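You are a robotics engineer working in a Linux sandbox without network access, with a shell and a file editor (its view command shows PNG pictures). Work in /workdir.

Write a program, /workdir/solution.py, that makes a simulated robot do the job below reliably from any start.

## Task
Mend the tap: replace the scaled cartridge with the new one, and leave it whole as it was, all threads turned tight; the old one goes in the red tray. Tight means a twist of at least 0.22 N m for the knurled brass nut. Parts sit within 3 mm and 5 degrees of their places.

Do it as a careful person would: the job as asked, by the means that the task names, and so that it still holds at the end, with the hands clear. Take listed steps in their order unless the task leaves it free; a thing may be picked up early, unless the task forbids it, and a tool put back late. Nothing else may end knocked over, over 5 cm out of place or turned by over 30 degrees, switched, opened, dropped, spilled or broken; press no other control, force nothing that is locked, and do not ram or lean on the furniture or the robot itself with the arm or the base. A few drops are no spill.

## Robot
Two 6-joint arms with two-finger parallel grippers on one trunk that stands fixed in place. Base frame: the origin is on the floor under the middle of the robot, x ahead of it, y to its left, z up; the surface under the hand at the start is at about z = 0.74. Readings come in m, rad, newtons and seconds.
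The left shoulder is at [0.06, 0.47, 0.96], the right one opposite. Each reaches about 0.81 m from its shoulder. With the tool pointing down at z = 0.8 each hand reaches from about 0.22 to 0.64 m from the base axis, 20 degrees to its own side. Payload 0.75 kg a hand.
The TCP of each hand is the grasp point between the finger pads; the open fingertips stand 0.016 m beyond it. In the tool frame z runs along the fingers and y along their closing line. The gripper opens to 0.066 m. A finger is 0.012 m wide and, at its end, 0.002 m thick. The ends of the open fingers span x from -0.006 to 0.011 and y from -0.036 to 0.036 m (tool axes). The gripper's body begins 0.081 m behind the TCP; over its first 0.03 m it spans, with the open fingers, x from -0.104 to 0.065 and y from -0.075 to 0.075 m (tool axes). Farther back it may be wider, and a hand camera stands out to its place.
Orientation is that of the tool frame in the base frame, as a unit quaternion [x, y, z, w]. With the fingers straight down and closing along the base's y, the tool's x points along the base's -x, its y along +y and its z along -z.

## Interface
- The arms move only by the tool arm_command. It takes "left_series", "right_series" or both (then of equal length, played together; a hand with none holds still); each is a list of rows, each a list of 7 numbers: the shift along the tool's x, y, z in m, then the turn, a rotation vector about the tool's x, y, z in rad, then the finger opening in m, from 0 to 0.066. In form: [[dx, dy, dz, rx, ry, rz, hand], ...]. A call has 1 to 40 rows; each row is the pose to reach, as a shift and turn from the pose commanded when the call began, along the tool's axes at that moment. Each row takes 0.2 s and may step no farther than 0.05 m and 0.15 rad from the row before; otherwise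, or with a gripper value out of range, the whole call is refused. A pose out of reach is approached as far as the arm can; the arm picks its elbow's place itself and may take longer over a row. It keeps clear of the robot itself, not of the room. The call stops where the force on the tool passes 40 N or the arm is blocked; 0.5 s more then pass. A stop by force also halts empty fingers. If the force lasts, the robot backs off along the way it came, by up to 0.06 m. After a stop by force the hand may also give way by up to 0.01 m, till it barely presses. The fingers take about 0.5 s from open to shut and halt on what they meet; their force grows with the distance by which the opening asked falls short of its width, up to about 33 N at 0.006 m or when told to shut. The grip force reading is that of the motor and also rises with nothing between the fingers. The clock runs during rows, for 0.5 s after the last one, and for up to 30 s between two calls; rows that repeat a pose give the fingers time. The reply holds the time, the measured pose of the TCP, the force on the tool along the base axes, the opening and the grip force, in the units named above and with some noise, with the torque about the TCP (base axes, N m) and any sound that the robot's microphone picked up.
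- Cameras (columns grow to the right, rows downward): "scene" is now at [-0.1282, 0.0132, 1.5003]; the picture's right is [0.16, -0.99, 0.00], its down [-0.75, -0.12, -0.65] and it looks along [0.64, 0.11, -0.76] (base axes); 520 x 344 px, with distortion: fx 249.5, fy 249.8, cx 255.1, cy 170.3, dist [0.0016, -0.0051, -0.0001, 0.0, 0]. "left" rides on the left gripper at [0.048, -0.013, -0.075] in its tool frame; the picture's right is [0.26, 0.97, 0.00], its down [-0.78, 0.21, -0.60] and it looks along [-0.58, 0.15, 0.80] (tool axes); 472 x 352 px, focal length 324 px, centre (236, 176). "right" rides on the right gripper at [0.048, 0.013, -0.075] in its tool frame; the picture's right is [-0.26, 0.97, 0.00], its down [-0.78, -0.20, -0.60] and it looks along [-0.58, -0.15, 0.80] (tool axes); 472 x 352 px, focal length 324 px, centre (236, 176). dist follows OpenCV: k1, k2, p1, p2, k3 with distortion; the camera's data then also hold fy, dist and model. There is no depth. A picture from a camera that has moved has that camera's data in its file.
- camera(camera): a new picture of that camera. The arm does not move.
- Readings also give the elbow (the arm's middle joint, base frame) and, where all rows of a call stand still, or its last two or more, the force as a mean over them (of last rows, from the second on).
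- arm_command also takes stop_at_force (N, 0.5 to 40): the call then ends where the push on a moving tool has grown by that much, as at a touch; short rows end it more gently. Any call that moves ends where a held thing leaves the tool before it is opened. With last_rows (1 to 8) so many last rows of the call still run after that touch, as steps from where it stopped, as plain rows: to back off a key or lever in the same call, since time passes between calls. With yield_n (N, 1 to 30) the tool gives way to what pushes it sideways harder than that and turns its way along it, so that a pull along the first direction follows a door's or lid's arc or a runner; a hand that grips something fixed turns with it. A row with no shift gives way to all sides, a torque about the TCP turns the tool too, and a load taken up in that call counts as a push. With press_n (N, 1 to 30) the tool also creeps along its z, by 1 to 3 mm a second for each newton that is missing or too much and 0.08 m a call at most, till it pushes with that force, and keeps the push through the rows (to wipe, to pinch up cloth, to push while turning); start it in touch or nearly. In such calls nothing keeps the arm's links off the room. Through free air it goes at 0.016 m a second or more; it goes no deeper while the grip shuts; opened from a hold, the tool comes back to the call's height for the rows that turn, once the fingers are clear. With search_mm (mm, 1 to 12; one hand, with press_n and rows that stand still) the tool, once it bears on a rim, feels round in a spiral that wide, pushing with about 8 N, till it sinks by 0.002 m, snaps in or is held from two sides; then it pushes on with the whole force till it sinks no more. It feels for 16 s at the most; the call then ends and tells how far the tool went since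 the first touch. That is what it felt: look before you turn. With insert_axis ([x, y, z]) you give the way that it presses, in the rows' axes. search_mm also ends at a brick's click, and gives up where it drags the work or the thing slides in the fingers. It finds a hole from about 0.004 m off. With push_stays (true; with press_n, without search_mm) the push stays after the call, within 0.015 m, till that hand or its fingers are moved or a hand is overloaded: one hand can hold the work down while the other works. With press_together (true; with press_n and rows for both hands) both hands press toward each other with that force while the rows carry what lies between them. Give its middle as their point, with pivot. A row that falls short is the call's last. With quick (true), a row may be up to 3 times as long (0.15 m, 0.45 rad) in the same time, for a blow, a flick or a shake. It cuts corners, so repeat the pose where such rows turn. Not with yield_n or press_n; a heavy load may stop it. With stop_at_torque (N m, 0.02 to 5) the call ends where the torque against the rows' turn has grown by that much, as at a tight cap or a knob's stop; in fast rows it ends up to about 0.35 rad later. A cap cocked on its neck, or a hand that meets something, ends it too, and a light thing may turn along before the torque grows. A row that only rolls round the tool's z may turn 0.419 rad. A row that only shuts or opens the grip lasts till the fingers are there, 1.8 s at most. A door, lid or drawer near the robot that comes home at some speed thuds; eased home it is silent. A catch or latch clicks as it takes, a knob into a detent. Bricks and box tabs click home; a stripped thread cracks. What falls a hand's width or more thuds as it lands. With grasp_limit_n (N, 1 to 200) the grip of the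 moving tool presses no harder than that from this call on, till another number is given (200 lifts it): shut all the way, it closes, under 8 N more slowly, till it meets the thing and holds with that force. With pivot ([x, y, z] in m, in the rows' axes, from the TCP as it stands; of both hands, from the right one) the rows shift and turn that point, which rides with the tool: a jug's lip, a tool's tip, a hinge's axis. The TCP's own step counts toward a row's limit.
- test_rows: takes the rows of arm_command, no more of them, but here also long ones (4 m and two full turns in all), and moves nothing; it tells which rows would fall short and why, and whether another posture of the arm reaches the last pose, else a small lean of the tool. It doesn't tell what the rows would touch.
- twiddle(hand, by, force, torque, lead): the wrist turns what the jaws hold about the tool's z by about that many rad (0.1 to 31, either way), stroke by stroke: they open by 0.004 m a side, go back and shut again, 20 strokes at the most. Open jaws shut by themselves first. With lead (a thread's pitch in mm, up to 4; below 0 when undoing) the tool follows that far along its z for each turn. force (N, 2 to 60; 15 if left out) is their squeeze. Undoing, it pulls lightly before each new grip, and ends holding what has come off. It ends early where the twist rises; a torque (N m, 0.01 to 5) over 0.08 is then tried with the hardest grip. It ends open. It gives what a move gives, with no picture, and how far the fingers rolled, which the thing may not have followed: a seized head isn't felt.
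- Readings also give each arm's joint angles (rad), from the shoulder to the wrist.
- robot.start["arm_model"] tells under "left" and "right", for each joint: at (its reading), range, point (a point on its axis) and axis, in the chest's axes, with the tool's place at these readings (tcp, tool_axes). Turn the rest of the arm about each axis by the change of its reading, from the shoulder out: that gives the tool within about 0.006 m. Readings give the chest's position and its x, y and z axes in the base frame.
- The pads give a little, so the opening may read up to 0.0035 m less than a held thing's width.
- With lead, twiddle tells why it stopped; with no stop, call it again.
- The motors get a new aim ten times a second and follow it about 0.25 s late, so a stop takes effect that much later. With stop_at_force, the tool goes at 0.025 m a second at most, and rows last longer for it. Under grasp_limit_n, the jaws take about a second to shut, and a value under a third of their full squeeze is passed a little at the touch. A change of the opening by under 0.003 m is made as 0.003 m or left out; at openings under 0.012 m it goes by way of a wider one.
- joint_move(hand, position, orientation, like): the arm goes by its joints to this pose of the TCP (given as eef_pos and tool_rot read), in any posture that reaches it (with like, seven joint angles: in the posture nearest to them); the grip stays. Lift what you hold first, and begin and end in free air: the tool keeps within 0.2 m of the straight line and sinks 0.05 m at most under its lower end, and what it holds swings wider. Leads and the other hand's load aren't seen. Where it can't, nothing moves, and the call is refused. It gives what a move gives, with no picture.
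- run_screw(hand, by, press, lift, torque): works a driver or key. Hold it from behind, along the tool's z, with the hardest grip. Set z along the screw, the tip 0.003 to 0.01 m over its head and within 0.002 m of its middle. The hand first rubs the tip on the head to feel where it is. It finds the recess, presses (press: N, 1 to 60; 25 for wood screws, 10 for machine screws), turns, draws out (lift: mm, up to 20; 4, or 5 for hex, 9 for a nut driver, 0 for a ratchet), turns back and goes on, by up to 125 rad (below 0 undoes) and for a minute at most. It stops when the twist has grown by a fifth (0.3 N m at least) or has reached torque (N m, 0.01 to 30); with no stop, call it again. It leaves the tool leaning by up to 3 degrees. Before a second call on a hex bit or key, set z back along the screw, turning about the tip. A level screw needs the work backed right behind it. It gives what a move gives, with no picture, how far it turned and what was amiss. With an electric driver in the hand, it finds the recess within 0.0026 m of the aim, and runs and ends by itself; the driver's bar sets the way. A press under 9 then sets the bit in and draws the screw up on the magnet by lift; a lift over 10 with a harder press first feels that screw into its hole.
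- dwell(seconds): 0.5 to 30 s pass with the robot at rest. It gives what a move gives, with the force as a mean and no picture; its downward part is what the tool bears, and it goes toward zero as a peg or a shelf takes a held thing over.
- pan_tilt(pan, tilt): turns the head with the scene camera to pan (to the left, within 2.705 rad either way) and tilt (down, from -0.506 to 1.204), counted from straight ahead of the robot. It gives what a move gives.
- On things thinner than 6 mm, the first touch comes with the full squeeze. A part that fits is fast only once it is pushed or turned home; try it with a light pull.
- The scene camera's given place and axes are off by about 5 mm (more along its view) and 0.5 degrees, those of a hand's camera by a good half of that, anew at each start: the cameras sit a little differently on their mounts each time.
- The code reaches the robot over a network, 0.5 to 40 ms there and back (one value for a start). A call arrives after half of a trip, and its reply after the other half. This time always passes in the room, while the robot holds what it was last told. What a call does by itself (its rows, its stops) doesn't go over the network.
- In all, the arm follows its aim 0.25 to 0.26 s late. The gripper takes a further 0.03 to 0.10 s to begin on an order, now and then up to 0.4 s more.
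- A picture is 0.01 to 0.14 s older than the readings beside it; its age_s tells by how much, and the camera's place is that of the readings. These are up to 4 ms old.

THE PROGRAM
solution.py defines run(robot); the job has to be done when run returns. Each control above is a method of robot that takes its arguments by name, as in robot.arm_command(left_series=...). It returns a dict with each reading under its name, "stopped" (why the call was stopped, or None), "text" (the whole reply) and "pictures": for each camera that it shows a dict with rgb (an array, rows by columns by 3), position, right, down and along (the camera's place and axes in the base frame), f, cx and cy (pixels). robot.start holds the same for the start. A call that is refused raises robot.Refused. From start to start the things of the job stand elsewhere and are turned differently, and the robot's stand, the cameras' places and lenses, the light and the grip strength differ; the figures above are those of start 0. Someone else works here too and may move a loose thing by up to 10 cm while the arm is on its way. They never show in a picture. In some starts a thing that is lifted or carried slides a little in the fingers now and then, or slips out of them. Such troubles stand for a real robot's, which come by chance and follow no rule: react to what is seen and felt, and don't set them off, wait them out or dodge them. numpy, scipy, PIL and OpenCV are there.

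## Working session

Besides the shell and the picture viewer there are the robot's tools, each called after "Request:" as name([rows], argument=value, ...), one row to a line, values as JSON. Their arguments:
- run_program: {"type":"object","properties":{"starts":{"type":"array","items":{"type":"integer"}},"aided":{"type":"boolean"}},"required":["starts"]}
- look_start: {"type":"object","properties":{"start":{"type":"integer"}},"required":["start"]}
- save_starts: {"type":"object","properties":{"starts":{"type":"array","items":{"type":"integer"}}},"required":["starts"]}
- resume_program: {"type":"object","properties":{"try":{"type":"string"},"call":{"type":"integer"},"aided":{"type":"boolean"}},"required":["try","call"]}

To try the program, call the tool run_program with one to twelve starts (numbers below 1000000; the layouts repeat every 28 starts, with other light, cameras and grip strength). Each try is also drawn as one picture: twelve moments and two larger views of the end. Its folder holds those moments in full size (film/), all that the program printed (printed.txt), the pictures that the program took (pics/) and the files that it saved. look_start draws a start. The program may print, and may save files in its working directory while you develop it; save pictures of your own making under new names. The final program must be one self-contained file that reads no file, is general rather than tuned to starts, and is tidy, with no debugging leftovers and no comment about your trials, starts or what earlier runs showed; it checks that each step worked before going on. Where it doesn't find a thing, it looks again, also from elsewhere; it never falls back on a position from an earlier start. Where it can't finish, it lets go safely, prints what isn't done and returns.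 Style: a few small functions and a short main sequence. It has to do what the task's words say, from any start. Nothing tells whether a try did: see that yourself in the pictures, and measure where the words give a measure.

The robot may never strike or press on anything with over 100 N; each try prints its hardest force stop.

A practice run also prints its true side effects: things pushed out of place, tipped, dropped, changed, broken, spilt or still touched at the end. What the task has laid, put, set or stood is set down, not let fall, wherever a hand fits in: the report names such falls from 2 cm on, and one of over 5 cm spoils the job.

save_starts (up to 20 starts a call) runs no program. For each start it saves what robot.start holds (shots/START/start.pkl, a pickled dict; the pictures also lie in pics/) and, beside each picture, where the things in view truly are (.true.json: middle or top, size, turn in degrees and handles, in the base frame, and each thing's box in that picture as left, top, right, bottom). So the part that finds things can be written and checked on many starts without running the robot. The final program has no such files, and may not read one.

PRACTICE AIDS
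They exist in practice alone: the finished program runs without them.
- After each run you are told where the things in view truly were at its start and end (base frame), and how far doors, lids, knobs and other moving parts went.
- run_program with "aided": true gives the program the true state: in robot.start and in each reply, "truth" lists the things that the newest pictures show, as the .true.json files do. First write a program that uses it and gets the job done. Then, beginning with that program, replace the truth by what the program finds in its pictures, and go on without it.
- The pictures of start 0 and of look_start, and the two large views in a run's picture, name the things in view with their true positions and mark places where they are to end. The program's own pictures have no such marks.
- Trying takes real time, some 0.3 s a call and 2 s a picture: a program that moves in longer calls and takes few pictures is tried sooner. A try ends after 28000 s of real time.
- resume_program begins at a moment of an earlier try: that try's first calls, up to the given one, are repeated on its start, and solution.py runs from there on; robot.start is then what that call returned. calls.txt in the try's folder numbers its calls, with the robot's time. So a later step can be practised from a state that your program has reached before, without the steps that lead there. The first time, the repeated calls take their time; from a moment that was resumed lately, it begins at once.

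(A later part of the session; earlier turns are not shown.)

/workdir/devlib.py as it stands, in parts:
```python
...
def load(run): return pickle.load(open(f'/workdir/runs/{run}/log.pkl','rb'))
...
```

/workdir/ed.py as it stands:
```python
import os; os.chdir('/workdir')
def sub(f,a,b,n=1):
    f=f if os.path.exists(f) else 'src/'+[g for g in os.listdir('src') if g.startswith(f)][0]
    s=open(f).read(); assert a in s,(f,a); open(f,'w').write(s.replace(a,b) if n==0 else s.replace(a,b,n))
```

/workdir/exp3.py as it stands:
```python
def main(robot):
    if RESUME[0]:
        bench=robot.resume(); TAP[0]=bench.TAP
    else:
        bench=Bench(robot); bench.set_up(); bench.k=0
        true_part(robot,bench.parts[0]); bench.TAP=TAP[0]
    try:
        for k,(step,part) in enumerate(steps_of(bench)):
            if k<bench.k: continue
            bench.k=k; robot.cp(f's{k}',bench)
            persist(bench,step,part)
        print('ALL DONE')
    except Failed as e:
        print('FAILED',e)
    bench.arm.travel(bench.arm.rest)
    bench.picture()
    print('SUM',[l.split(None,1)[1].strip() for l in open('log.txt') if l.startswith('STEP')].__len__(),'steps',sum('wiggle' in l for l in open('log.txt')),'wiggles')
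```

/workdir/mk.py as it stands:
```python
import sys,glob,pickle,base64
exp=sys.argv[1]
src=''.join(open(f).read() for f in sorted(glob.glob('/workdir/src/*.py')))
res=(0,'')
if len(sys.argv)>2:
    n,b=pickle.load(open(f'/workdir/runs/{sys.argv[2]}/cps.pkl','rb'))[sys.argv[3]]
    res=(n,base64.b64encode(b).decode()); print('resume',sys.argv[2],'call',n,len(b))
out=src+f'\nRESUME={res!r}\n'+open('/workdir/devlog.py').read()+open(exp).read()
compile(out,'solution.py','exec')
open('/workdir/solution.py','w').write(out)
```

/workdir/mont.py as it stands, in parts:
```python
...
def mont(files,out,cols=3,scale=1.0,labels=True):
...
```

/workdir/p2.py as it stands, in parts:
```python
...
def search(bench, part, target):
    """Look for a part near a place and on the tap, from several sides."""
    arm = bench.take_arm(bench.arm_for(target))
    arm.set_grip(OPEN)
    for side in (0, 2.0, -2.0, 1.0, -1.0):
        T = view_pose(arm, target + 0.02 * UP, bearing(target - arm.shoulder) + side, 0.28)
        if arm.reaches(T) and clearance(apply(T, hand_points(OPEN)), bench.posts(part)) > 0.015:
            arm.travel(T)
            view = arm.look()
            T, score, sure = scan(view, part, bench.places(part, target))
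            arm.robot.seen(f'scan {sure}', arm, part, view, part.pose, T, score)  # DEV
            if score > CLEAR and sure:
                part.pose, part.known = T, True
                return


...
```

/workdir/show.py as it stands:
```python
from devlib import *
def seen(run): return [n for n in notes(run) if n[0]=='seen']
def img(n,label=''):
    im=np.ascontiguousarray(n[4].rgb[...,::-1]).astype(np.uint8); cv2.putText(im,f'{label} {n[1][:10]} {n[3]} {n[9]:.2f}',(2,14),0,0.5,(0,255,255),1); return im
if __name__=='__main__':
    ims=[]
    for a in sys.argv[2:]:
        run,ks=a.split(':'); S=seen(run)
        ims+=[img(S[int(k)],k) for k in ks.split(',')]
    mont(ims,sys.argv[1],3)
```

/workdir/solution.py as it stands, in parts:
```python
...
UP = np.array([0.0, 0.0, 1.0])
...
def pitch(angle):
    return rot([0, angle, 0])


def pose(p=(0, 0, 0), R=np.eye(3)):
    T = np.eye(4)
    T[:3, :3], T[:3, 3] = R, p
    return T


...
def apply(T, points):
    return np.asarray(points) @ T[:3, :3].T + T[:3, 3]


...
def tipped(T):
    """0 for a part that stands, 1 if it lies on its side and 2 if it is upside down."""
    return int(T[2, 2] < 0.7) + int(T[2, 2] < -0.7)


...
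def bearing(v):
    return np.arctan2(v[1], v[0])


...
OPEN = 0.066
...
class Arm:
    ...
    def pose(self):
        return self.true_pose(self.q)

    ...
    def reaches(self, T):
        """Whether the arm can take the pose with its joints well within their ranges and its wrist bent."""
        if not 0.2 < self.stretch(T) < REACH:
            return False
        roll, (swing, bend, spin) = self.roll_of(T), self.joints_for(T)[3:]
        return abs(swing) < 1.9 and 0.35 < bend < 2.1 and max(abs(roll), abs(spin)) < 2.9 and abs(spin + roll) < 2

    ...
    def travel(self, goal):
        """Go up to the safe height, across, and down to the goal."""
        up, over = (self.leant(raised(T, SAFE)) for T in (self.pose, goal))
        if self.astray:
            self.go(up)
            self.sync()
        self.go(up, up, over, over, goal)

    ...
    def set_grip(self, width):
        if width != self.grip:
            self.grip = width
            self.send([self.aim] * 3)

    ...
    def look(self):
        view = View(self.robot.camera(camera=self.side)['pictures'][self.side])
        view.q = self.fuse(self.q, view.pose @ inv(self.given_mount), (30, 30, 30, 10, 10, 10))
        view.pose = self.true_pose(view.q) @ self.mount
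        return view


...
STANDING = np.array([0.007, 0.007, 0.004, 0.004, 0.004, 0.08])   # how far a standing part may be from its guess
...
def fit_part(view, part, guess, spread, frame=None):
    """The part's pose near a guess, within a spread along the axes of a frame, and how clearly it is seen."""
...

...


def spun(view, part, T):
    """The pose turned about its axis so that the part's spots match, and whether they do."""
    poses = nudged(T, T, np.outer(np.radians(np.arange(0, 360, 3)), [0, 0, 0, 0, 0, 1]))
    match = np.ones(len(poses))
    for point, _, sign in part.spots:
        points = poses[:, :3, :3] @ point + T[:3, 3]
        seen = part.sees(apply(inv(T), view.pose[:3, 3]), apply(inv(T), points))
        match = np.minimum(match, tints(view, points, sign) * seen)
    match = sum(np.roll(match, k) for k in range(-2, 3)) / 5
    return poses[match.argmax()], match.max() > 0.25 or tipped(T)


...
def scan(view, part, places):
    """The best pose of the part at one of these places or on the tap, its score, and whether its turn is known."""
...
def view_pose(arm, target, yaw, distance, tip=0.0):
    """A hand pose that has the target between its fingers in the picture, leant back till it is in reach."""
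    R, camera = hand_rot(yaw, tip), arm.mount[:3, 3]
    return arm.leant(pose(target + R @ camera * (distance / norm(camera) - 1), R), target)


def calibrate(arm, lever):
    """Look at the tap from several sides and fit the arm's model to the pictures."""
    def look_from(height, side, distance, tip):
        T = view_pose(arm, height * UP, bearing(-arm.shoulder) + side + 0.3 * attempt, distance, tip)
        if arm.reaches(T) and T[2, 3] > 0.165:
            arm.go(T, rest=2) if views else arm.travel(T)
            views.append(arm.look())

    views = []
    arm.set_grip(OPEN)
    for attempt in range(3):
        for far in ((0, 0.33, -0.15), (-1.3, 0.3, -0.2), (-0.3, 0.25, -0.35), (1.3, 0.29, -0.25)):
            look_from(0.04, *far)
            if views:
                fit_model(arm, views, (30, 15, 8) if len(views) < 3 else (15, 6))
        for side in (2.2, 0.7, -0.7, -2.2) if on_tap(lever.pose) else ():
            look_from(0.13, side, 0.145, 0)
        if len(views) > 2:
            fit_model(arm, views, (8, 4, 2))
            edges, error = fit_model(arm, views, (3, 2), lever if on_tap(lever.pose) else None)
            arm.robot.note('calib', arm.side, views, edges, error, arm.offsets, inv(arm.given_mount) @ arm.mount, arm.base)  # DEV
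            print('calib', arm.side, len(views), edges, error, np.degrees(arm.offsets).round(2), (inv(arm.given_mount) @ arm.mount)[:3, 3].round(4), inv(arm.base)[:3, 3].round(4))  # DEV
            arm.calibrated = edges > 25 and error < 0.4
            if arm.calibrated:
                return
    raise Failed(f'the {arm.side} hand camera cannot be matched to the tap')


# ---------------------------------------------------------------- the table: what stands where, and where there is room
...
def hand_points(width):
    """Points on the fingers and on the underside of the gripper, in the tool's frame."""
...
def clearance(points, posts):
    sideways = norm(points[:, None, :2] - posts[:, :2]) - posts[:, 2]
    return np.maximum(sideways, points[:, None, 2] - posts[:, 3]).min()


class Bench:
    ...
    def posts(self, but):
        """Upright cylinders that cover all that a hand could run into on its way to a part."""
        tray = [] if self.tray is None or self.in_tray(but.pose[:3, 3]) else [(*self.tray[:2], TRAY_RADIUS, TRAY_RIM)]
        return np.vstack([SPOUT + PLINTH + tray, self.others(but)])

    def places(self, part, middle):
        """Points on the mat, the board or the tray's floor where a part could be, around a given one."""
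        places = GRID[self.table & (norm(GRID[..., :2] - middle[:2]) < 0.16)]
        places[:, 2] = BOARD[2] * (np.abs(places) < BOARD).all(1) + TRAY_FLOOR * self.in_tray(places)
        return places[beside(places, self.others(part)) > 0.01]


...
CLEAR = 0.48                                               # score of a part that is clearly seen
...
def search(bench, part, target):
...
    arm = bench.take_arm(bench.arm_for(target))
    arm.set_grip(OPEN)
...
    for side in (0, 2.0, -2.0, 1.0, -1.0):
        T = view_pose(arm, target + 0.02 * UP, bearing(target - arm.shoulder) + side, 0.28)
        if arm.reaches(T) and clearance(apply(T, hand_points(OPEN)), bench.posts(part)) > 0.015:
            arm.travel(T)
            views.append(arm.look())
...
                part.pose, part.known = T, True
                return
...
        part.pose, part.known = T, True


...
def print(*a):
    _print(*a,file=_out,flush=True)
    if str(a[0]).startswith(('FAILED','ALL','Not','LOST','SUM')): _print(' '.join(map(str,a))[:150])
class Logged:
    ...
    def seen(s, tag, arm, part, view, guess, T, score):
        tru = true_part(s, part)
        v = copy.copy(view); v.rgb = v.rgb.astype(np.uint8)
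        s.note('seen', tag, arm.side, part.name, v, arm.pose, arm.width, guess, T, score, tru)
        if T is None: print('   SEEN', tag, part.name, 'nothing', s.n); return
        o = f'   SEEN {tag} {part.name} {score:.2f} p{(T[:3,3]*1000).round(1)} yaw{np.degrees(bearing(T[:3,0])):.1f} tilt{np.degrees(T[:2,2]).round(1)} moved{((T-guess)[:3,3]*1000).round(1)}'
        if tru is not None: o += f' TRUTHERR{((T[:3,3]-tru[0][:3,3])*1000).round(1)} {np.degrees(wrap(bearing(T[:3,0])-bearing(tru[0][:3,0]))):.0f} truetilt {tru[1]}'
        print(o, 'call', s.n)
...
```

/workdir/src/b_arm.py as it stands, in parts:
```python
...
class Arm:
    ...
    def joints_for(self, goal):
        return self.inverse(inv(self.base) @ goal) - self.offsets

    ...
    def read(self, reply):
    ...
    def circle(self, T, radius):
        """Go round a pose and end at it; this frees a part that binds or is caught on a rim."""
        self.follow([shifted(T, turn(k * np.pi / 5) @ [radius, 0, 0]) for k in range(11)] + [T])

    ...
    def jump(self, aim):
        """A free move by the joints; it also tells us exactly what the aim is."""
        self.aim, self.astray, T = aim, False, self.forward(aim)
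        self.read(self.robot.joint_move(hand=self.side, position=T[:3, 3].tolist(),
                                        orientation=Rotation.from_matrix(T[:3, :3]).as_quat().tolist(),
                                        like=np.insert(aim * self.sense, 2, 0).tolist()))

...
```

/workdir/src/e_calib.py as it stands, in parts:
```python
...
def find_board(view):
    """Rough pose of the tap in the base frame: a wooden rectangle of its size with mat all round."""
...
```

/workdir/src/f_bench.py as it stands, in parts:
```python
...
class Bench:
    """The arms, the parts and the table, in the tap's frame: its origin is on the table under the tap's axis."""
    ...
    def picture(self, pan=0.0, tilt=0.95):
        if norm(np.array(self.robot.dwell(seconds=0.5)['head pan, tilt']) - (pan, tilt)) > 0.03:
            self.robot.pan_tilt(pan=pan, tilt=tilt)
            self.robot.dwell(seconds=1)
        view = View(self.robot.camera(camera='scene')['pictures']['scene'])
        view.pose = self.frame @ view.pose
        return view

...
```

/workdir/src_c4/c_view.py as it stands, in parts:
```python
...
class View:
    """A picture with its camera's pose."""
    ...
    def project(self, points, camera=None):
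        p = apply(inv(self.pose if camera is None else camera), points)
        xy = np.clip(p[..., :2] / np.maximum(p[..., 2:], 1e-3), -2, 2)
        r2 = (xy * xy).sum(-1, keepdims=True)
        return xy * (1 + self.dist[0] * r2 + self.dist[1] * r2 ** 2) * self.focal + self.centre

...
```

```bash
cd /workdir && cat > p3.py <<'EOF'
from ed import sub
sub('g_','''    arm.set_grip(OPEN)
    for side in (0, 2.0, -2.0, 1.0, -1.0):
        T = view_pose(arm, target + 0.02 * UP, bearing(target - arm.shoulder) + side, 0.28)
        if arm.reaches(T) and clearance(apply(T, hand_points(OPEN)), bench.posts(part)) > 0.015:
            arm.travel(T)
            view = arm.look()
            T, score, sure = scan(view, part, bench.places(part, target))
            arm.robot.seen(f'scan {sure}', arm, part, view, part.pose, T, score)  # DEV
            if score > CLEAR and sure:
                part.pose, part.known = T, True
                return
''','''    arm.set_grip(OPEN)
    views, fallen = [], []
    for side in (0, 2.0, -2.0, 1.0, -1.0):
        T = view_pose(arm, target + 0.02 * UP, bearing(target - arm.shoulder) + side, 0.28)
        if arm.reaches(T) and clearance(apply(T, hand_points(OPEN)), bench.posts(part)) > 0.015:
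            arm.travel(T)
            views.append(arm.look())
            T, score, sure = scan(views[-1], part, bench.places(part, target))
            arm.robot.seen(f'scan {sure}', arm, part, views[-1], part.pose, T, score)  # DEV
            if score > CLEAR and tipped(T):
                fallen += [T, T @ pose(2 * part.middle, pitch(np.pi))]
            elif score > CLEAR and sure:
                part.pose, part.known = T, True
                return
    T, score = max((agreed(views, part, T) for T in fallen), key=lambda fit: fit[1], default=(None, 0))
    print('agreed', score, T)  # DEV
    if score > CLEAR + 0.04:
        part.pose, part.known = T, True
''')
sub('d_','''def spun(view''','''def agreed(views, part, guess):
    """The best fit near a guess, and the mean score in the three pictures that show it best."""
    fits = sorted((fit_part(view, part, guess, STANDING) for view in views), key=lambda fit: -fit[1])[:3]
    return fits[0][0], np.mean([score for _, score in fits])


def spun(view''')
sub('g_','''    """Look for a part near a place and on the tap, from several sides."""''','''    """Look for a part near a place and on the tap, from several sides; a fallen one must show from three."""''')
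EOF
python3 p3.py && python3 mk.py exp3.py && grep -n "agreed" solution.py
```

```text
591:def agreed(views, part, guess):
1085:    T, score = max((agreed(views, part, T) for T in fallen), key=lambda fit: fit[1], default=(None, 0))
1086:    print('agreed', score, T)  # DEV
```

Request:
run_program(starts=[13,16,25,8], aided=true)

```text
start 13: the program ran to its end; ended at 696 s after 468 calls; force stops 0; side effects: none; picture: runs/029_start13/film.png
truly, at the start (base frame, m): new cartridge middle [0.277, -0.219, 0.774], turned 107.0 degrees; chrome shroud middle [0.412, -0.07, 0.831], turned -90.0 degrees; tap lever middle [0.378, -0.07, 0.866], turned -90.0 degrees; red tray top [0.391, 0.169, 0.744], turned -108.0 degrees; red tray middle [0.391, 0.169, 0.752], turned -108.0 degrees; leaflet middle [0.612, -0.001, 0.873], turned -85.0 degrees; valve head middle [0.417, 0.37, 0.767], turned -90.0 degrees; valve head middle [0.337, 0.41, 0.767], turned -90.0 degrees; thermometer middle [0.507, 0.38, 0.76], turned -90.0 degrees; valve head middle [0.417, 0.45, 0.767], turned -90.0 degrees; drilled block middle [0.507, 0.415, 0.751], turned -90.0 degrees; air vent middle [0.507, 0.45, 0.783], turned -90.0 degrees
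truly, at the end (base frame, m): chrome shroud middle [0.412, -0.07, 0.831], turned -48.0 degrees; tap lever middle [0.378, -0.07, 0.866], turned -90.0 degrees; scaled cartridge middle [0.395, 0.158, 0.778], turned -29.0 degrees; red tray top [0.391, 0.17, 0.744], turned -108.0 degrees; valve head middle [0.337, 0.41, 0.767], turned -90.0 degrees; valve head middle [0.417, 0.45, 0.767], turned -90.0 degrees; valve head middle [0.417, 0.37, 0.767], turned -90.0 degrees; air vent middle [0.507, 0.45, 0.783], turned -90.0 degrees; thermometer middle [0.507, 0.38, 0.76], turned -90.0 degrees; drilled block middle [0.507, 0.415, 0.751], turned -90.0 degrees; red tray middle [0.391, 0.17, 0.752], turned -108.0 degrees
LOST t581.9 p[-119.5   72.6  149.2] tilt[0.1 0. ] yaw137.9 F[1.  2.1 1. ] M[-0.15 -0.04 -0.03] w0.0 ff19.0 heard: thud stopped in row 13 (right hand):
ALL DONE
SUM 13 steps 0 wiggles

start 16: the program ran to its end; ended at 213 s after 80 calls; force stops 0; side effects: none; picture: runs/029_start16/film.png
truly, at the start (base frame, m): new cartridge middle [0.311, -0.12, 0.774], turned 119.0 degrees; chrome shroud middle [0.412, 0.03, 0.831], turned -90.0 degrees; tap lever middle [0.378, 0.03, 0.866], turned -90.0 degrees; red tray top [0.322, 0.166, 0.744], turned -114.0 degrees; red tray middle [0.322, 0.166, 0.752], turned -114.0 degrees; leaflet middle [0.606, -0.061, 0.873], turned -97.0 degrees
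truly, at the end (base frame, m): new cartridge middle [0.311, -0.12, 0.774], turned 119.0 degrees; chrome shroud middle [0.412, 0.03, 0.831], turned -90.0 degrees; tap lever middle [0.378, 0.03, 0.866], turned -90.0 degrees; red tray top [0.322, 0.166, 0.744], turned -114.0 degrees; valve head middle [0.337, 0.51, 0.767], turned -90.0 degrees; valve head middle [0.417, 0.47, 0.767], turned -90.0 degrees; valve head middle [0.417, 0.55, 0.767], turned -90.0 degrees; thermometer middle [0.507, 0.48, 0.76], turned -90.0 degrees; air vent middle [0.507, 0.55, 0.783], turned -90.0 degrees; drilled block middle [0.507, 0.515, 0.751], turned -90.0 degrees; red tray middle [0.322, 0.166, 0.752], turned -114.0 degrees
LOST t42.3 p[ -4.5   0.7 178.7] tilt[5.9 0. ] yaw-0.2 F[4.3 1.7 4.4] M[-0.07  0.32  0.02] w65.9 ff0.0
FAILED the left hand camera cannot be matched to the tap
SUM 2 steps 0 wiggles

start 25: the program ran to its end; ended at 580 s after 390 calls; force stops 0; side effects: none; picture: runs/029_start25/film.png
truly, at the start (base frame, m): new cartridge middle [0.294, 0.062, 0.774], turned -172.0 degrees; chrome shroud middle [0.412, 0.08, 0.831], turned -90.0 degrees; tap lever middle [0.378, 0.08, 0.866], turned -90.0 degrees; red tray top [0.457, 0.299, 0.744], turned -69.0 degrees; red tray middle [0.457, 0.299, 0.752], turned -69.0 degrees; valve head middle [0.417, 0.52, 0.767], turned -90.0 degrees; thermometer middle [0.507, 0.53, 0.76], turned -90.0 degrees; valve head middle [0.337, 0.56, 0.767], turned -90.0 degrees; leaflet middle [0.652, 0.138, 0.873], turned -94.0 degrees; valve head middle [0.417, 0.6, 0.767], turned -90.0 degrees; air vent middle [0.507, 0.6, 0.783], turned -90.0 degrees; drilled block middle [0.507, 0.565, 0.751],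 turned -90.0 degrees
truly, at the end (base frame, m): chrome shroud middle [0.412, 0.08, 0.831], turned -90.0 degrees; tap lever middle [0.378, 0.08, 0.866], turned -90.0 degrees; scaled cartridge middle [0.448, 0.294, 0.778], turned -115.0 degrees; red tray top [0.457, 0.299, 0.744], turned -69.0 degrees; valve head middle [0.337, 0.56, 0.767], turned -90.0 degrees; valve head middle [0.417, 0.52, 0.767], turned -90.0 degrees; valve head middle [0.417, 0.6, 0.767], turned -90.0 degrees; thermometer middle [0.507, 0.53, 0.76], turned -90.0 degrees; red tray middle [0.457, 0.299, 0.752], turned -69.0 degrees; air vent middle [0.507, 0.6, 0.783], turned -90.0 degrees; drilled block middle [0.507, 0.565, 0.751], turned -90.0 degrees
ALL DONE
SUM 11 steps 0 wiggles

start 8: the program ran to its end; ended at 726 s after 457 calls; force stops 0; side effects: none; picture: runs/029_start8/film.png
truly, at the start (base frame, m): new cartridge middle [0.335, -0.129, 0.774], turned 60.0 degrees; chrome shroud middle [0.462, 0.08, 0.831], turned -90.0 degrees; tap lever middle [0.428, 0.08, 0.866], turned -90.0 degrees; red tray top [0.395, 0.3, 0.744], turned -115.0 degrees; red tray middle [0.395, 0.3, 0.752], turned -115.0 degrees; leaflet middle [0.657, 0.027, 0.873], turned -95.0 degrees
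truly, at the end (base frame, m): chrome shroud middle [0.462, 0.08, 0.831], turned -90.0 degrees; tap lever middle [0.428, 0.08, 0.866], turned -91.0 degrees; scaled cartridge middle [0.389, 0.301, 0.778], turned -116.0 degrees; red tray top [0.395, 0.3, 0.744], turned -115.0 degrees; valve head middle [0.387, 0.56, 0.767], turned -90.0 degrees; valve head middle [0.467, 0.52, 0.767], turned -90.0 degrees; red tray middle [0.395, 0.3, 0.752], turned -115.0 degrees; valve head middle [0.467, 0.6, 0.767], turned -90.0 degrees; thermometer middle [0.557, 0.53, 0.76], turned -90.0 degrees; air vent middle [0.557, 0.6, 0.783], turned -90.0 degrees; drilled block middle [0.557, 0.565, 0.751], turned -90.0 degrees
truly, parts that move: element tester range dial turns from 0 (shut) to 150 (open) degrees: 0 at the start, 0 to 0 on the way, 0 at the end
ALL DONE
SUM 12 steps 0 wiggles
```

```bash
cd /workdir && cut -c1-260 runs/029_start16/log.txt | head -60; grep -n "STEP\|LOST" runs/029_start13/log.txt runs/029_start8/log.txt | cut -c1-220
```

```text
calib right 8 56.125 0.0 [0. 0. 0. 0. 0. 0.] [-0.0026  0.0013 -0.0023] [ 0.596 -0.204  0.74 ]
CP s0 22
STEP take_off lever
   SEEN see lever 0.08 p[ -6.2   4.2 116.9] yaw2.9 tilt[ 0.1 -0. ] moved[-6.2  4.2  3.9] TRUTHERR[-6.2  4.2  3.4] 3 truetilt 0 call 25
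LOST t42.3 p[ -4.5   0.7 178.7] tilt[5.9 0. ] yaw-0.2 F[4.3 1.7 4.4] M[-0.07  0.32  0.02] w65.9 ff0.0
CP lost25 25
STEP take_off lever
   SEEN scan 0 lever 0.53 p[25.8 34.2 15.2] yaw15.1 tilt[-0.1 -0. ] moved[ 25.8  34.2 -97.8] TRUTHERR[ 25.8  34.2 -98.3] 15 truetilt 0 call 32
   SEEN scan 0 lever 0.21 p[125.4  45.6  14.9] yaw62.5 tilt[ 0.  -0.1] moved[125.4  45.6 -98.1] TRUTHERR[125.4  45.6 -98.6] 62 truetilt 0 call 34
   SEEN scan 0 lever 0.23 p[144.4  62.6   8.8] yaw133.7 tilt[-0.  0.] moved[ 144.4   62.6 -104.2] TRUTHERR[ 144.4   62.6 -104.7] 134 truetilt 0 call 36
   SEEN scan 0 lever 0.19 p[97.8 46.   3.4] yaw-132.2 tilt[-0. -0.] moved[  97.8   46.  -109.6] TRUTHERR[  97.8   46.  -110.1] -132 truetilt 0 call 38
   SEEN scan 0 lever 0.31 p[121.8  24.8  -0.8] yaw82.8 tilt[-0. -0.] moved[ 121.8   24.8 -113.8] TRUTHERR[ 121.8   24.8 -114.3] 83 truetilt 0 call 40
agreed 0 None
   SEEN scan 0 lever 0.35 p[ 81.3 217.5  16.1] yaw-15.1 tilt[ 0.1 -0.6] moved[ 81.3 217.5 -96.9] TRUTHERR[ 81.3 217.5 -97.4] -15 truetilt 0 call 42
   SEEN scan 0 lever 0.21 p[ 87.6 251.    7.4] yaw-155.3 tilt[-0.1 -0. ] moved[  87.6  251.  -105.6] TRUTHERR[  87.6  251.  -106.1] -155 truetilt 0 call 44
   SEEN scan 0 lever 0.28 p[126.  213.7   2.7] yaw134.0 tilt[-0.1  0. ] moved[ 126.   213.7 -110.3] TRUTHERR[ 126.   213.7 -110.8] 134 truetilt 0 call 47
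   SEEN scan 0 lever 0.20 p[126.7 123.7   5.7] yaw67.0 tilt[ 0.  -0.1] moved[ 126.7  123.7 -107.3] TRUTHERR[ 126.7  123.7 -107.8] 67 truetilt 0 call 49
   SEEN scan 0 lever 0.54 p[103.4 149.   12.7] yaw-39.1 tilt[0.2 0.1] moved[ 103.4  149.  -100.3] TRUTHERR[ 103.4  149.  -100.8] -39 truetilt 0 call 51
agreed 0 None
   SEEN scan 0 lever 0.70 p[30.2 41.8 -5.4] yaw33.2 tilt[ 0.  -0.1] moved[  30.2   41.8 -118.4] TRUTHERR[  30.2   41.8 -118.9] 33 truetilt 0 call 53
   SEEN scan 0 lever 0.25 p[191.3   3.1  -2.8] yaw178.9 tilt[-0.1 -0. ] moved[ 191.3    3.1 -115.8] TRUTHERR[ 191.3    3.1 -116.3] 179 truetilt 0 call 55
   SEEN scan 0 lever 0.24 p[204.4 -79.5   5.8] yaw-11.8 tilt[0.  0.1] moved[ 204.4  -79.5 -107.2] TRUTHERR[ 204.4  -79.5 -107.7] -12 truetilt 0 call 58
   SEEN scan 0 lever 0.19 p[144.7 -53.1   0.5] yaw-72.1 tilt[-0.  0.] moved[ 144.7  -53.1 -112.5] TRUTHERR[ 144.7  -53.1 -113. ] -72 truetilt 0 call 60
   SEEN scan 0 lever 0.31 p[142.4  63.2  -1.4] yaw108.7 tilt[0.  0.1] moved[ 142.4   63.2 -114.4] TRUTHERR[ 142.4   63.2 -114.9] 109 truetilt 0 call 62
agreed 0 None
   SEEN scan 0 lever 0.19 p[-33.8 111.7  13.9] yaw-147.0 tilt[-0. -0.] moved[-33.8 111.7 -99.1] TRUTHERR[-33.8 111.7 -99.6] -147 truetilt 0 call 64
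   SEEN scan 0 lever 0.22 p[  8.8   7.9 125.3] yaw175.4 tilt[  8.3 -21.9] moved[ 8.8  7.9 12.3] TRUTHERR[ 8.8  7.9 11.8] 175 truetilt 0 call 66
   SEEN scan 0 lever 0.12 p[ -0.5  -0.2 118.1] yaw-93.0 tilt[-29.1  -0. ] moved[-0.5 -0.2  5.1] TRUTHERR[-0.5 -0.2  4.6] -93 truetilt 0 call 68
   SEEN scan 0 lever 0.20 p[ 23.4 -32.4   4.4] yaw-81.8 tilt[-0.   0.1] moved[  23.4  -32.4 -108.6] TRUTHERR[  23.4  -32.4 -109.1] -82 truetilt 0 call 70
   SEEN scan 0 lever 0.34 p[ -5.5  12.5 127.6] yaw-3.0 tilt[  6.5 -27. ] moved[-5.5 12.5 14.6] TRUTHERR[-5.5 12.5 14.1] -3 truetilt 0 call 72
agreed 0 None
FAILED the left hand camera cannot be matched to the tap
SUM 2 steps 0 wiggles
runs/029_start13/log.txt:3:STEP take_off lever
runs/029_start13/log.txt:24:STEP take_off shroud
runs/029_start13/log.txt:47:STEP unscrew nut
runs/029_start13/log.txt:80:STEP take_off nut
runs/029_start13/log.txt:100:STEP discard old cartridge
runs/029_start13/log.txt:121:STEP discard old cartridge
runs/029_start13/log.txt:143:STEP put_on new cartridge
runs/029_start13/log.txt:175:STEP put_on nut
runs/029_start13/log.txt:204:STEP tighten nut
runs/029_start13/log.txt:241:STEP put_on shroud
runs/029_start13/log.txt:250:LOST t581.9 p[-119.5   72.6  149.2] tilt[0.1 0. ] yaw137.9 F[1.  2.1 1. ] M[-0.15 -0.04 -0.03] w0.0 ff19.0 heard: thud stopped in row 13 (right hand): the held thing left the tool; the comman
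runs/029_start13/log.txt:252:STEP put_on shroud
runs/029_start13/log.txt:287:STEP put_on lever
runs/029_start13/log.txt:310:STEP check_tray old cartridge
runs/029_start8/log.txt:3:STEP take_off lever
runs/029_start8/log.txt:24:STEP take_off shroud
runs/029_start8/log.txt:48:STEP unscrew nut
runs/029_start8/log.txt:79:STEP take_off nut
runs/029_start8/log.txt:100:STEP discard old cartridge
runs/029_start8/log.txt:123:STEP put_on new cartridge
runs/029_start8/log.txt:151:STEP put_on new cartridge
runs/029_start8/log.txt:177:STEP put_on nut
runs/029_start8/log.txt:208:STEP tighten nut
runs/029_start8/log.txt:242:STEP put_on shroud
runs/029_start8/log.txt:272:STEP put_on lever
runs/029_start8/log.txt:303:STEP check_tray old cartridge
```

View /workdir/runs/029_start13/film.png

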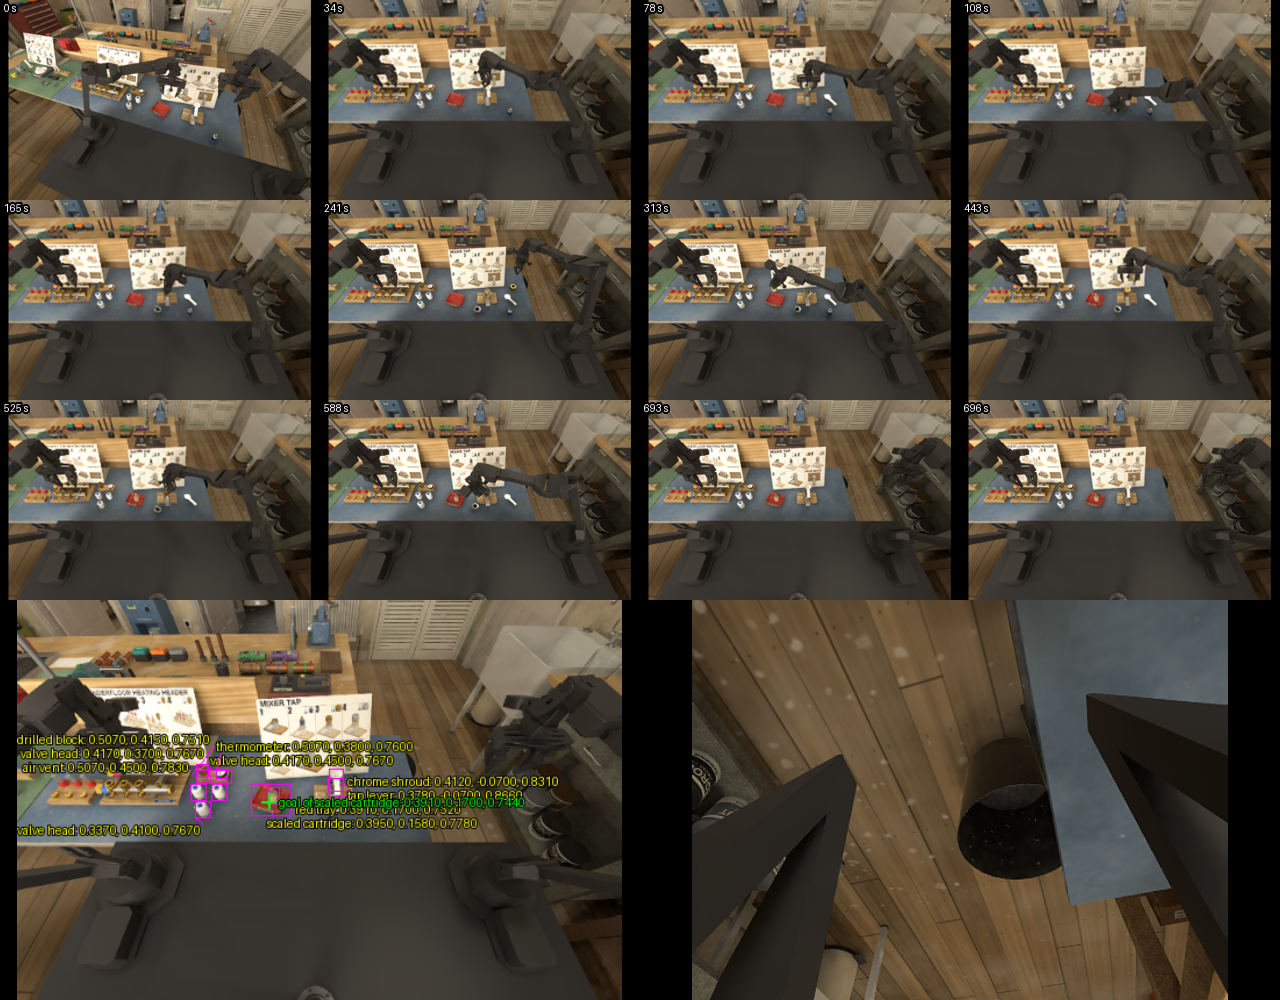

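```bash
cd /workdir && head -12 runs/029_start16/calls.txt | cut -c1-200; head -3 runs/026_start16/log.txt | cut -c1-200; cat > t34.py <<'EOF'
from show import *
ims=[]
for run in ['029_start16','026_start16']:
    L=[l for l in load(run) if l[0]=='camera']
    for n,kw,r in L[:3]:
        p=r['pictures'][kw['camera']]
        im=np.ascontiguousarray(np.asarray(p['rgb'])[...,::-1]).astype(np.uint8)
        if kw['camera']=='scene':
            v=View(p); T=find_board(v); print(run,T[:3,3],np.degrees(bearing(T[:3,0])))
            cv2.circle(im,tuple(np.round(v.project(T[:3,3])).astype(int).tolist()),4,(0,255,0),1)
        ims.append(cv2.resize(im,(520,352)))
mont(ims,'v/a.png',3)
EOF
OMP_NUM_THREADS=1 python3 t34.py
```

```text
1 1.6 s joint_move
2 3.3 s joint_move
3 4.3 s dwell
4 5.4 s pan_tilt
5 7.0 s dwell
6 7.0 s camera
7 11.7 s arm_command
8 11.7 s camera
9 15.0 s arm_command
10 15.0 s camera
11 17.9 s arm_command
12 17.9 s camera
calib left 8 145.25 0.43343483691724405 [-0.02  0.65 -1.42 -1.82 -1.93  0.13] [-0.0017  0.0004  0.0022] [0.418  0.0227 0.7442]
calib left 16 148.375 0.39574451301530666 [-0.    0.55 -1.14 -1.75 -2.15  1.13] [-0.0026  0.0005  0.0032] [0.4185 0.0231 0.7431]
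CP s0 38
029_start16 [ 0.596 -0.204  0.74 ] -5.0
026_start16 [0.408 0.028 0.74 ] 0.0
```

View /workdir/v/a.png

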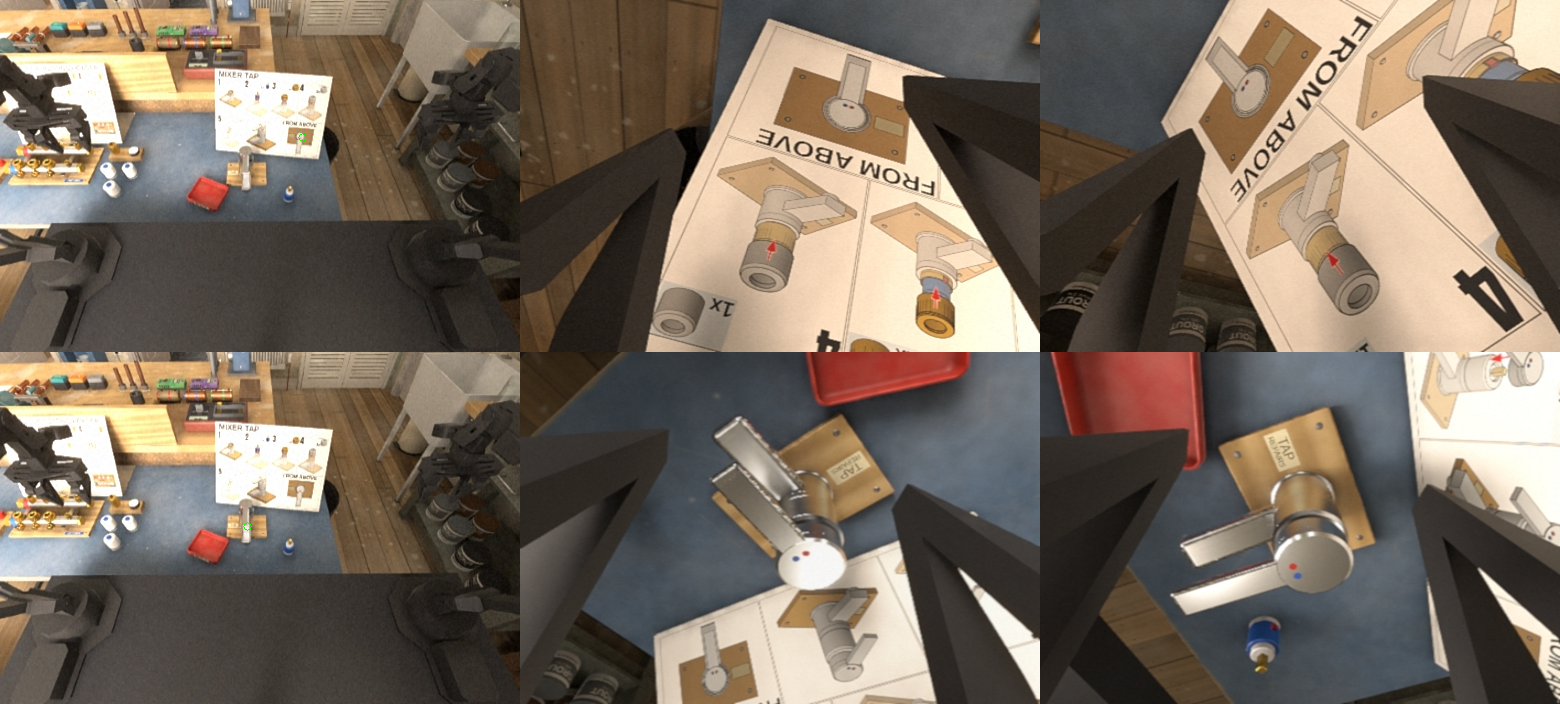

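```bash
cd /workdir && ls shots | tr '\n' ' '; ls shots/0 shots/0/pics 2>/dev/null; python3 -c "
import json,glob
f=glob.glob('shots/1/**/*scene*.true.json',recursive=True)[0]; print(f); print(open(f).read()[:1500])"
```

```text
0 1 10 11 12 13 14 15 16 17 18 19 2 20 21 22 23 24 25 26 27 28 29 3 30 31 4 5 56 57 6 7 8 9 shots/0:
pics
start.pkl

shots/0/pics:
000_left.json
000_left.png
000_left.true.json
000_right.json
000_right.png
000_right.true.json
000_scene.json
000_scene.png
000_scene.true.json
shots/1/pics/000_scene.true.json
{"time_s": 0.0, "things": [{"name": "new cartridge", "centre": [0.313, -0.123, 0.774], "size": [0.035, 0.038, 0.068], "yaw": -94.0, "tilt": 0, "foot_top_z": [0.74, 0.808], "box": [266, 188, 275, 202]}, {"name": "chrome shroud", "centre": [0.412, -0.02, 0.831], "size": [0.052, 0.052, 0.041], "yaw": -90.0, "tilt": 0, "foot_top_z": [0.81, 0.851], "box": [235, 164, 248, 176]}, {"name": "tap lever", "centre": [0.378, -0.02, 0.866], "size": [0.048, 0.116, 0.025], "yaw": -90.0, "tilt": 0, "foot_top_z": [0.853, 0.878], "box": [235, 156, 247, 181]}, {"name": "red tray", "top": [0.324, 0.133, 0.744], "size": [0.112, 0.092], "yaw": -67.0}, {"name": "red tray", "centre": [0.324, 0.133, 0.752], "size": [0.12, 0.1, 0.025], "yaw": -67.0, "tilt": 0, "foot_top_z": [0.74, 0.765], "box": [188, 186, 225, 219]}, {"name": "leaflet", "centre": [0.653, -0.033, 0.873], "size": [0.42, 0.193, 0.265], "yaw": -96.0, "tilt": 0, "foot_top_z": [0.74, 1.005], "box": [188, 87, 286, 157]}, {"name": "valve head", "centre": [0.417, 0.42, 0.767], "size": [0.04, 0.04, 0.054], "yaw": -90.0, "tilt": 0, "foot_top_z": [0.74, 0.794], "box": [128, 181, 143, 196]}, {"name": "valve head", "centre": [0.337, 0.46, 0.767], "size": [0.04, 0.04, 0.054], "yaw": -90.0, "tilt": 0, "foot_top_z": [0.74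, 0.794], "box": [112, 200, 128, 215]}, {"name": "thermometer", "centre": [0.507, 0.43, 0.76], "size": [0.04, 0.04, 0.03], "yaw": -90.0, "tilt": 0, "foot_top_z": [0.745, 0.775], "box": [132, 167, 143, 175]}]}
```

Request:
save_starts(starts=[1000,1001,1002,1003,1004,1005,1006,1007,1008,1009,1010,1011,1012,1013,1014,1015,1016,1017,1018,1019])

```text
shots/1000: start.pkl, pics/000_scene.true.json, pics/000_right.true.json, pics/000_left.true.json
shots/1001: start.pkl, pics/000_scene.true.json, pics/000_right.true.json, pics/000_left.true.json
shots/1002: start.pkl, pics/000_scene.true.json, pics/000_right.true.json, pics/000_left.true.json
shots/1003: start.pkl, pics/000_scene.true.json, pics/000_right.true.json, pics/000_left.true.json
shots/1004: start.pkl, pics/000_scene.true.json, pics/000_right.true.json, pics/000_left.true.json
shots/1005: start.pkl, pics/000_scene.true.json, pics/000_right.true.json, pics/000_left.true.json
shots/1006: start.pkl, pics/000_scene.true.json, pics/000_right.true.json, pics/000_left.true.json
shots/1007: start.pkl, pics/000_scene.true.json, pics/000_right.true.json, pics/000_left.true.json
shots/1008: start.pkl, pics/000_scene.true.json, pics/000_right.true.json, pics/000_left.true.json
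shots/1009: start.pkl, pics/000_scene.true.json, pics/000_right.true.json, pics/000_left.true.json
shots/1010: start.pkl, pics/000_scene.true.json, pics/000_right.true.json, pics/000_left.true.json
shots/1011: start.pkl, pics/000_scene.true.json, pics/000_right.true.json, pics/000_left.true.json
shots/1012: start.pkl, pics/000_scene.true.json, pics/000_right.true.json, pics/000_left.true.json
shots/1013: start.pkl, pics/000_scene.true.json, pics/000_right.true.json, pics/000_left.true.json
shots/1014: start.pkl, pics/000_scene.true.json, pics/000_right.true.json, pics/000_left.true.json
shots/1015: start.pkl, pics/000_scene.true.json, pics/000_right.true.json, pics/000_left.true.json
shots/1016: start.pkl, pics/000_scene.true.json, pics/000_right.true.json, pics/000_left.true.json
shots/1017: start.pkl, pics/000_scene.true.json, pics/000_right.true.json, pics/000_left.true.json
shots/1018: start.pkl, pics/000_scene.true.json, pics/000_right.true.json, pics/000_left.true.json
shots/1019: start.pkl, pics/000_scene.true.json, pics/000_right.true.json, pics/000_left.true.json
```

Request:
save_starts(starts=[1020,1021,1022,1023,1024,1025,1026,1027,1028,1029,1030,1031,1032,1033,1034,1035,1036,1037,1038,1039])

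```text
shots/1020: start.pkl, pics/000_scene.true.json, pics/000_right.true.json, pics/000_left.true.json
shots/1021: start.pkl, pics/000_scene.true.json, pics/000_right.true.json, pics/000_left.true.json
shots/1022: start.pkl, pics/000_scene.true.json, pics/000_right.true.json, pics/000_left.true.json
shots/1023: start.pkl, pics/000_scene.true.json, pics/000_right.true.json, pics/000_left.true.json
shots/1024: start.pkl, pics/000_scene.true.json, pics/000_right.true.json, pics/000_left.true.json
shots/1025: start.pkl, pics/000_scene.true.json, pics/000_right.true.json, pics/000_left.true.json
shots/1026: start.pkl, pics/000_scene.true.json, pics/000_right.true.json, pics/000_left.true.json
shots/1027: start.pkl, pics/000_scene.true.json, pics/000_right.true.json, pics/000_left.true.json
shots/1028: start.pkl, pics/000_scene.true.json, pics/000_right.true.json, pics/000_left.true.json
shots/1029: start.pkl, pics/000_scene.true.json, pics/000_right.true.json, pics/000_left.true.json
shots/1030: start.pkl, pics/000_scene.true.json, pics/000_right.true.json, pics/000_left.true.json
shots/1031: start.pkl, pics/000_scene.true.json, pics/000_right.true.json, pics/000_left.true.json
shots/1032: start.pkl, pics/000_scene.true.json, pics/000_right.true.json, pics/000_left.true.json
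shots/1033: start.pkl, pics/000_scene.true.json, pics/000_right.true.json, pics/000_left.true.json
shots/1034: start.pkl, pics/000_scene.true.json, pics/000_right.true.json, pics/000_left.true.json
shots/1035: start.pkl, pics/000_scene.true.json, pics/000_right.true.json, pics/000_left.true.json
shots/1036: start.pkl, pics/000_scene.true.json, pics/000_right.true.json, pics/000_left.true.json
shots/1037: start.pkl, pics/000_scene.true.json, pics/000_right.true.json, pics/000_left.true.json
shots/1038: start.pkl, pics/000_scene.true.json, pics/000_right.true.json, pics/000_left.true.json
shots/1039: start.pkl, pics/000_scene.true.json, pics/000_right.true.json, pics/000_left.true.json
```

Request:
save_starts(starts=[1040,1041,1042,1043,1044,1045,1046,1047,1048,1049,1050,1051,1052,1053,1054,1055,1056,1057,1058,1059])

```text
shots/1040: start.pkl, pics/000_scene.true.json, pics/000_right.true.json, pics/000_left.true.json
shots/1041: start.pkl, pics/000_scene.true.json, pics/000_right.true.json, pics/000_left.true.json
shots/1042: start.pkl, pics/000_scene.true.json, pics/000_right.true.json, pics/000_left.true.json
shots/1043: start.pkl, pics/000_scene.true.json, pics/000_right.true.json, pics/000_left.true.json
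shots/1044: start.pkl, pics/000_scene.true.json, pics/000_right.true.json, pics/000_left.true.json
shots/1045: start.pkl, pics/000_scene.true.json, pics/000_right.true.json, pics/000_left.true.json
shots/1046: start.pkl, pics/000_scene.true.json, pics/000_right.true.json, pics/000_left.true.json
shots/1047: start.pkl, pics/000_scene.true.json, pics/000_right.true.json, pics/000_left.true.json
shots/1048: start.pkl, pics/000_scene.true.json, pics/000_right.true.json, pics/000_left.true.json
shots/1049: start.pkl, pics/000_scene.true.json, pics/000_right.true.json, pics/000_left.true.json
shots/1050: start.pkl, pics/000_scene.true.json, pics/000_right.true.json, pics/000_left.true.json
shots/1051: start.pkl, pics/000_scene.true.json, pics/000_right.true.json, pics/000_left.true.json
shots/1052: start.pkl, pics/000_scene.true.json, pics/000_right.true.json, pics/000_left.true.json
shots/1053: start.pkl, pics/000_scene.true.json, pics/000_right.true.json, pics/000_left.true.json
shots/1054: start.pkl, pics/000_scene.true.json, pics/000_right.true.json, pics/000_left.true.json
shots/1055: start.pkl, pics/000_scene.true.json, pics/000_right.true.json, pics/000_left.true.json
shots/1056: start.pkl, pics/000_scene.true.json, pics/000_right.true.json, pics/000_left.true.json
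shots/1057: start.pkl, pics/000_scene.true.json, pics/000_right.true.json, pics/000_left.true.json
shots/1058: start.pkl, pics/000_scene.true.json, pics/000_right.true.json, pics/000_left.true.json
shots/1059: start.pkl, pics/000_scene.true.json, pics/000_right.true.json, pics/000_left.true.json
```

```bash
cd /workdir && cat > exp5.py <<'EOF'
def main(robot):
    bench=Bench(robot)
    for arm in bench.arms: arm.jump(arm.joints_for(arm.rest))
    bench.picture()
EOF
python3 mk.py exp5.py
```

```text
(no output)
```

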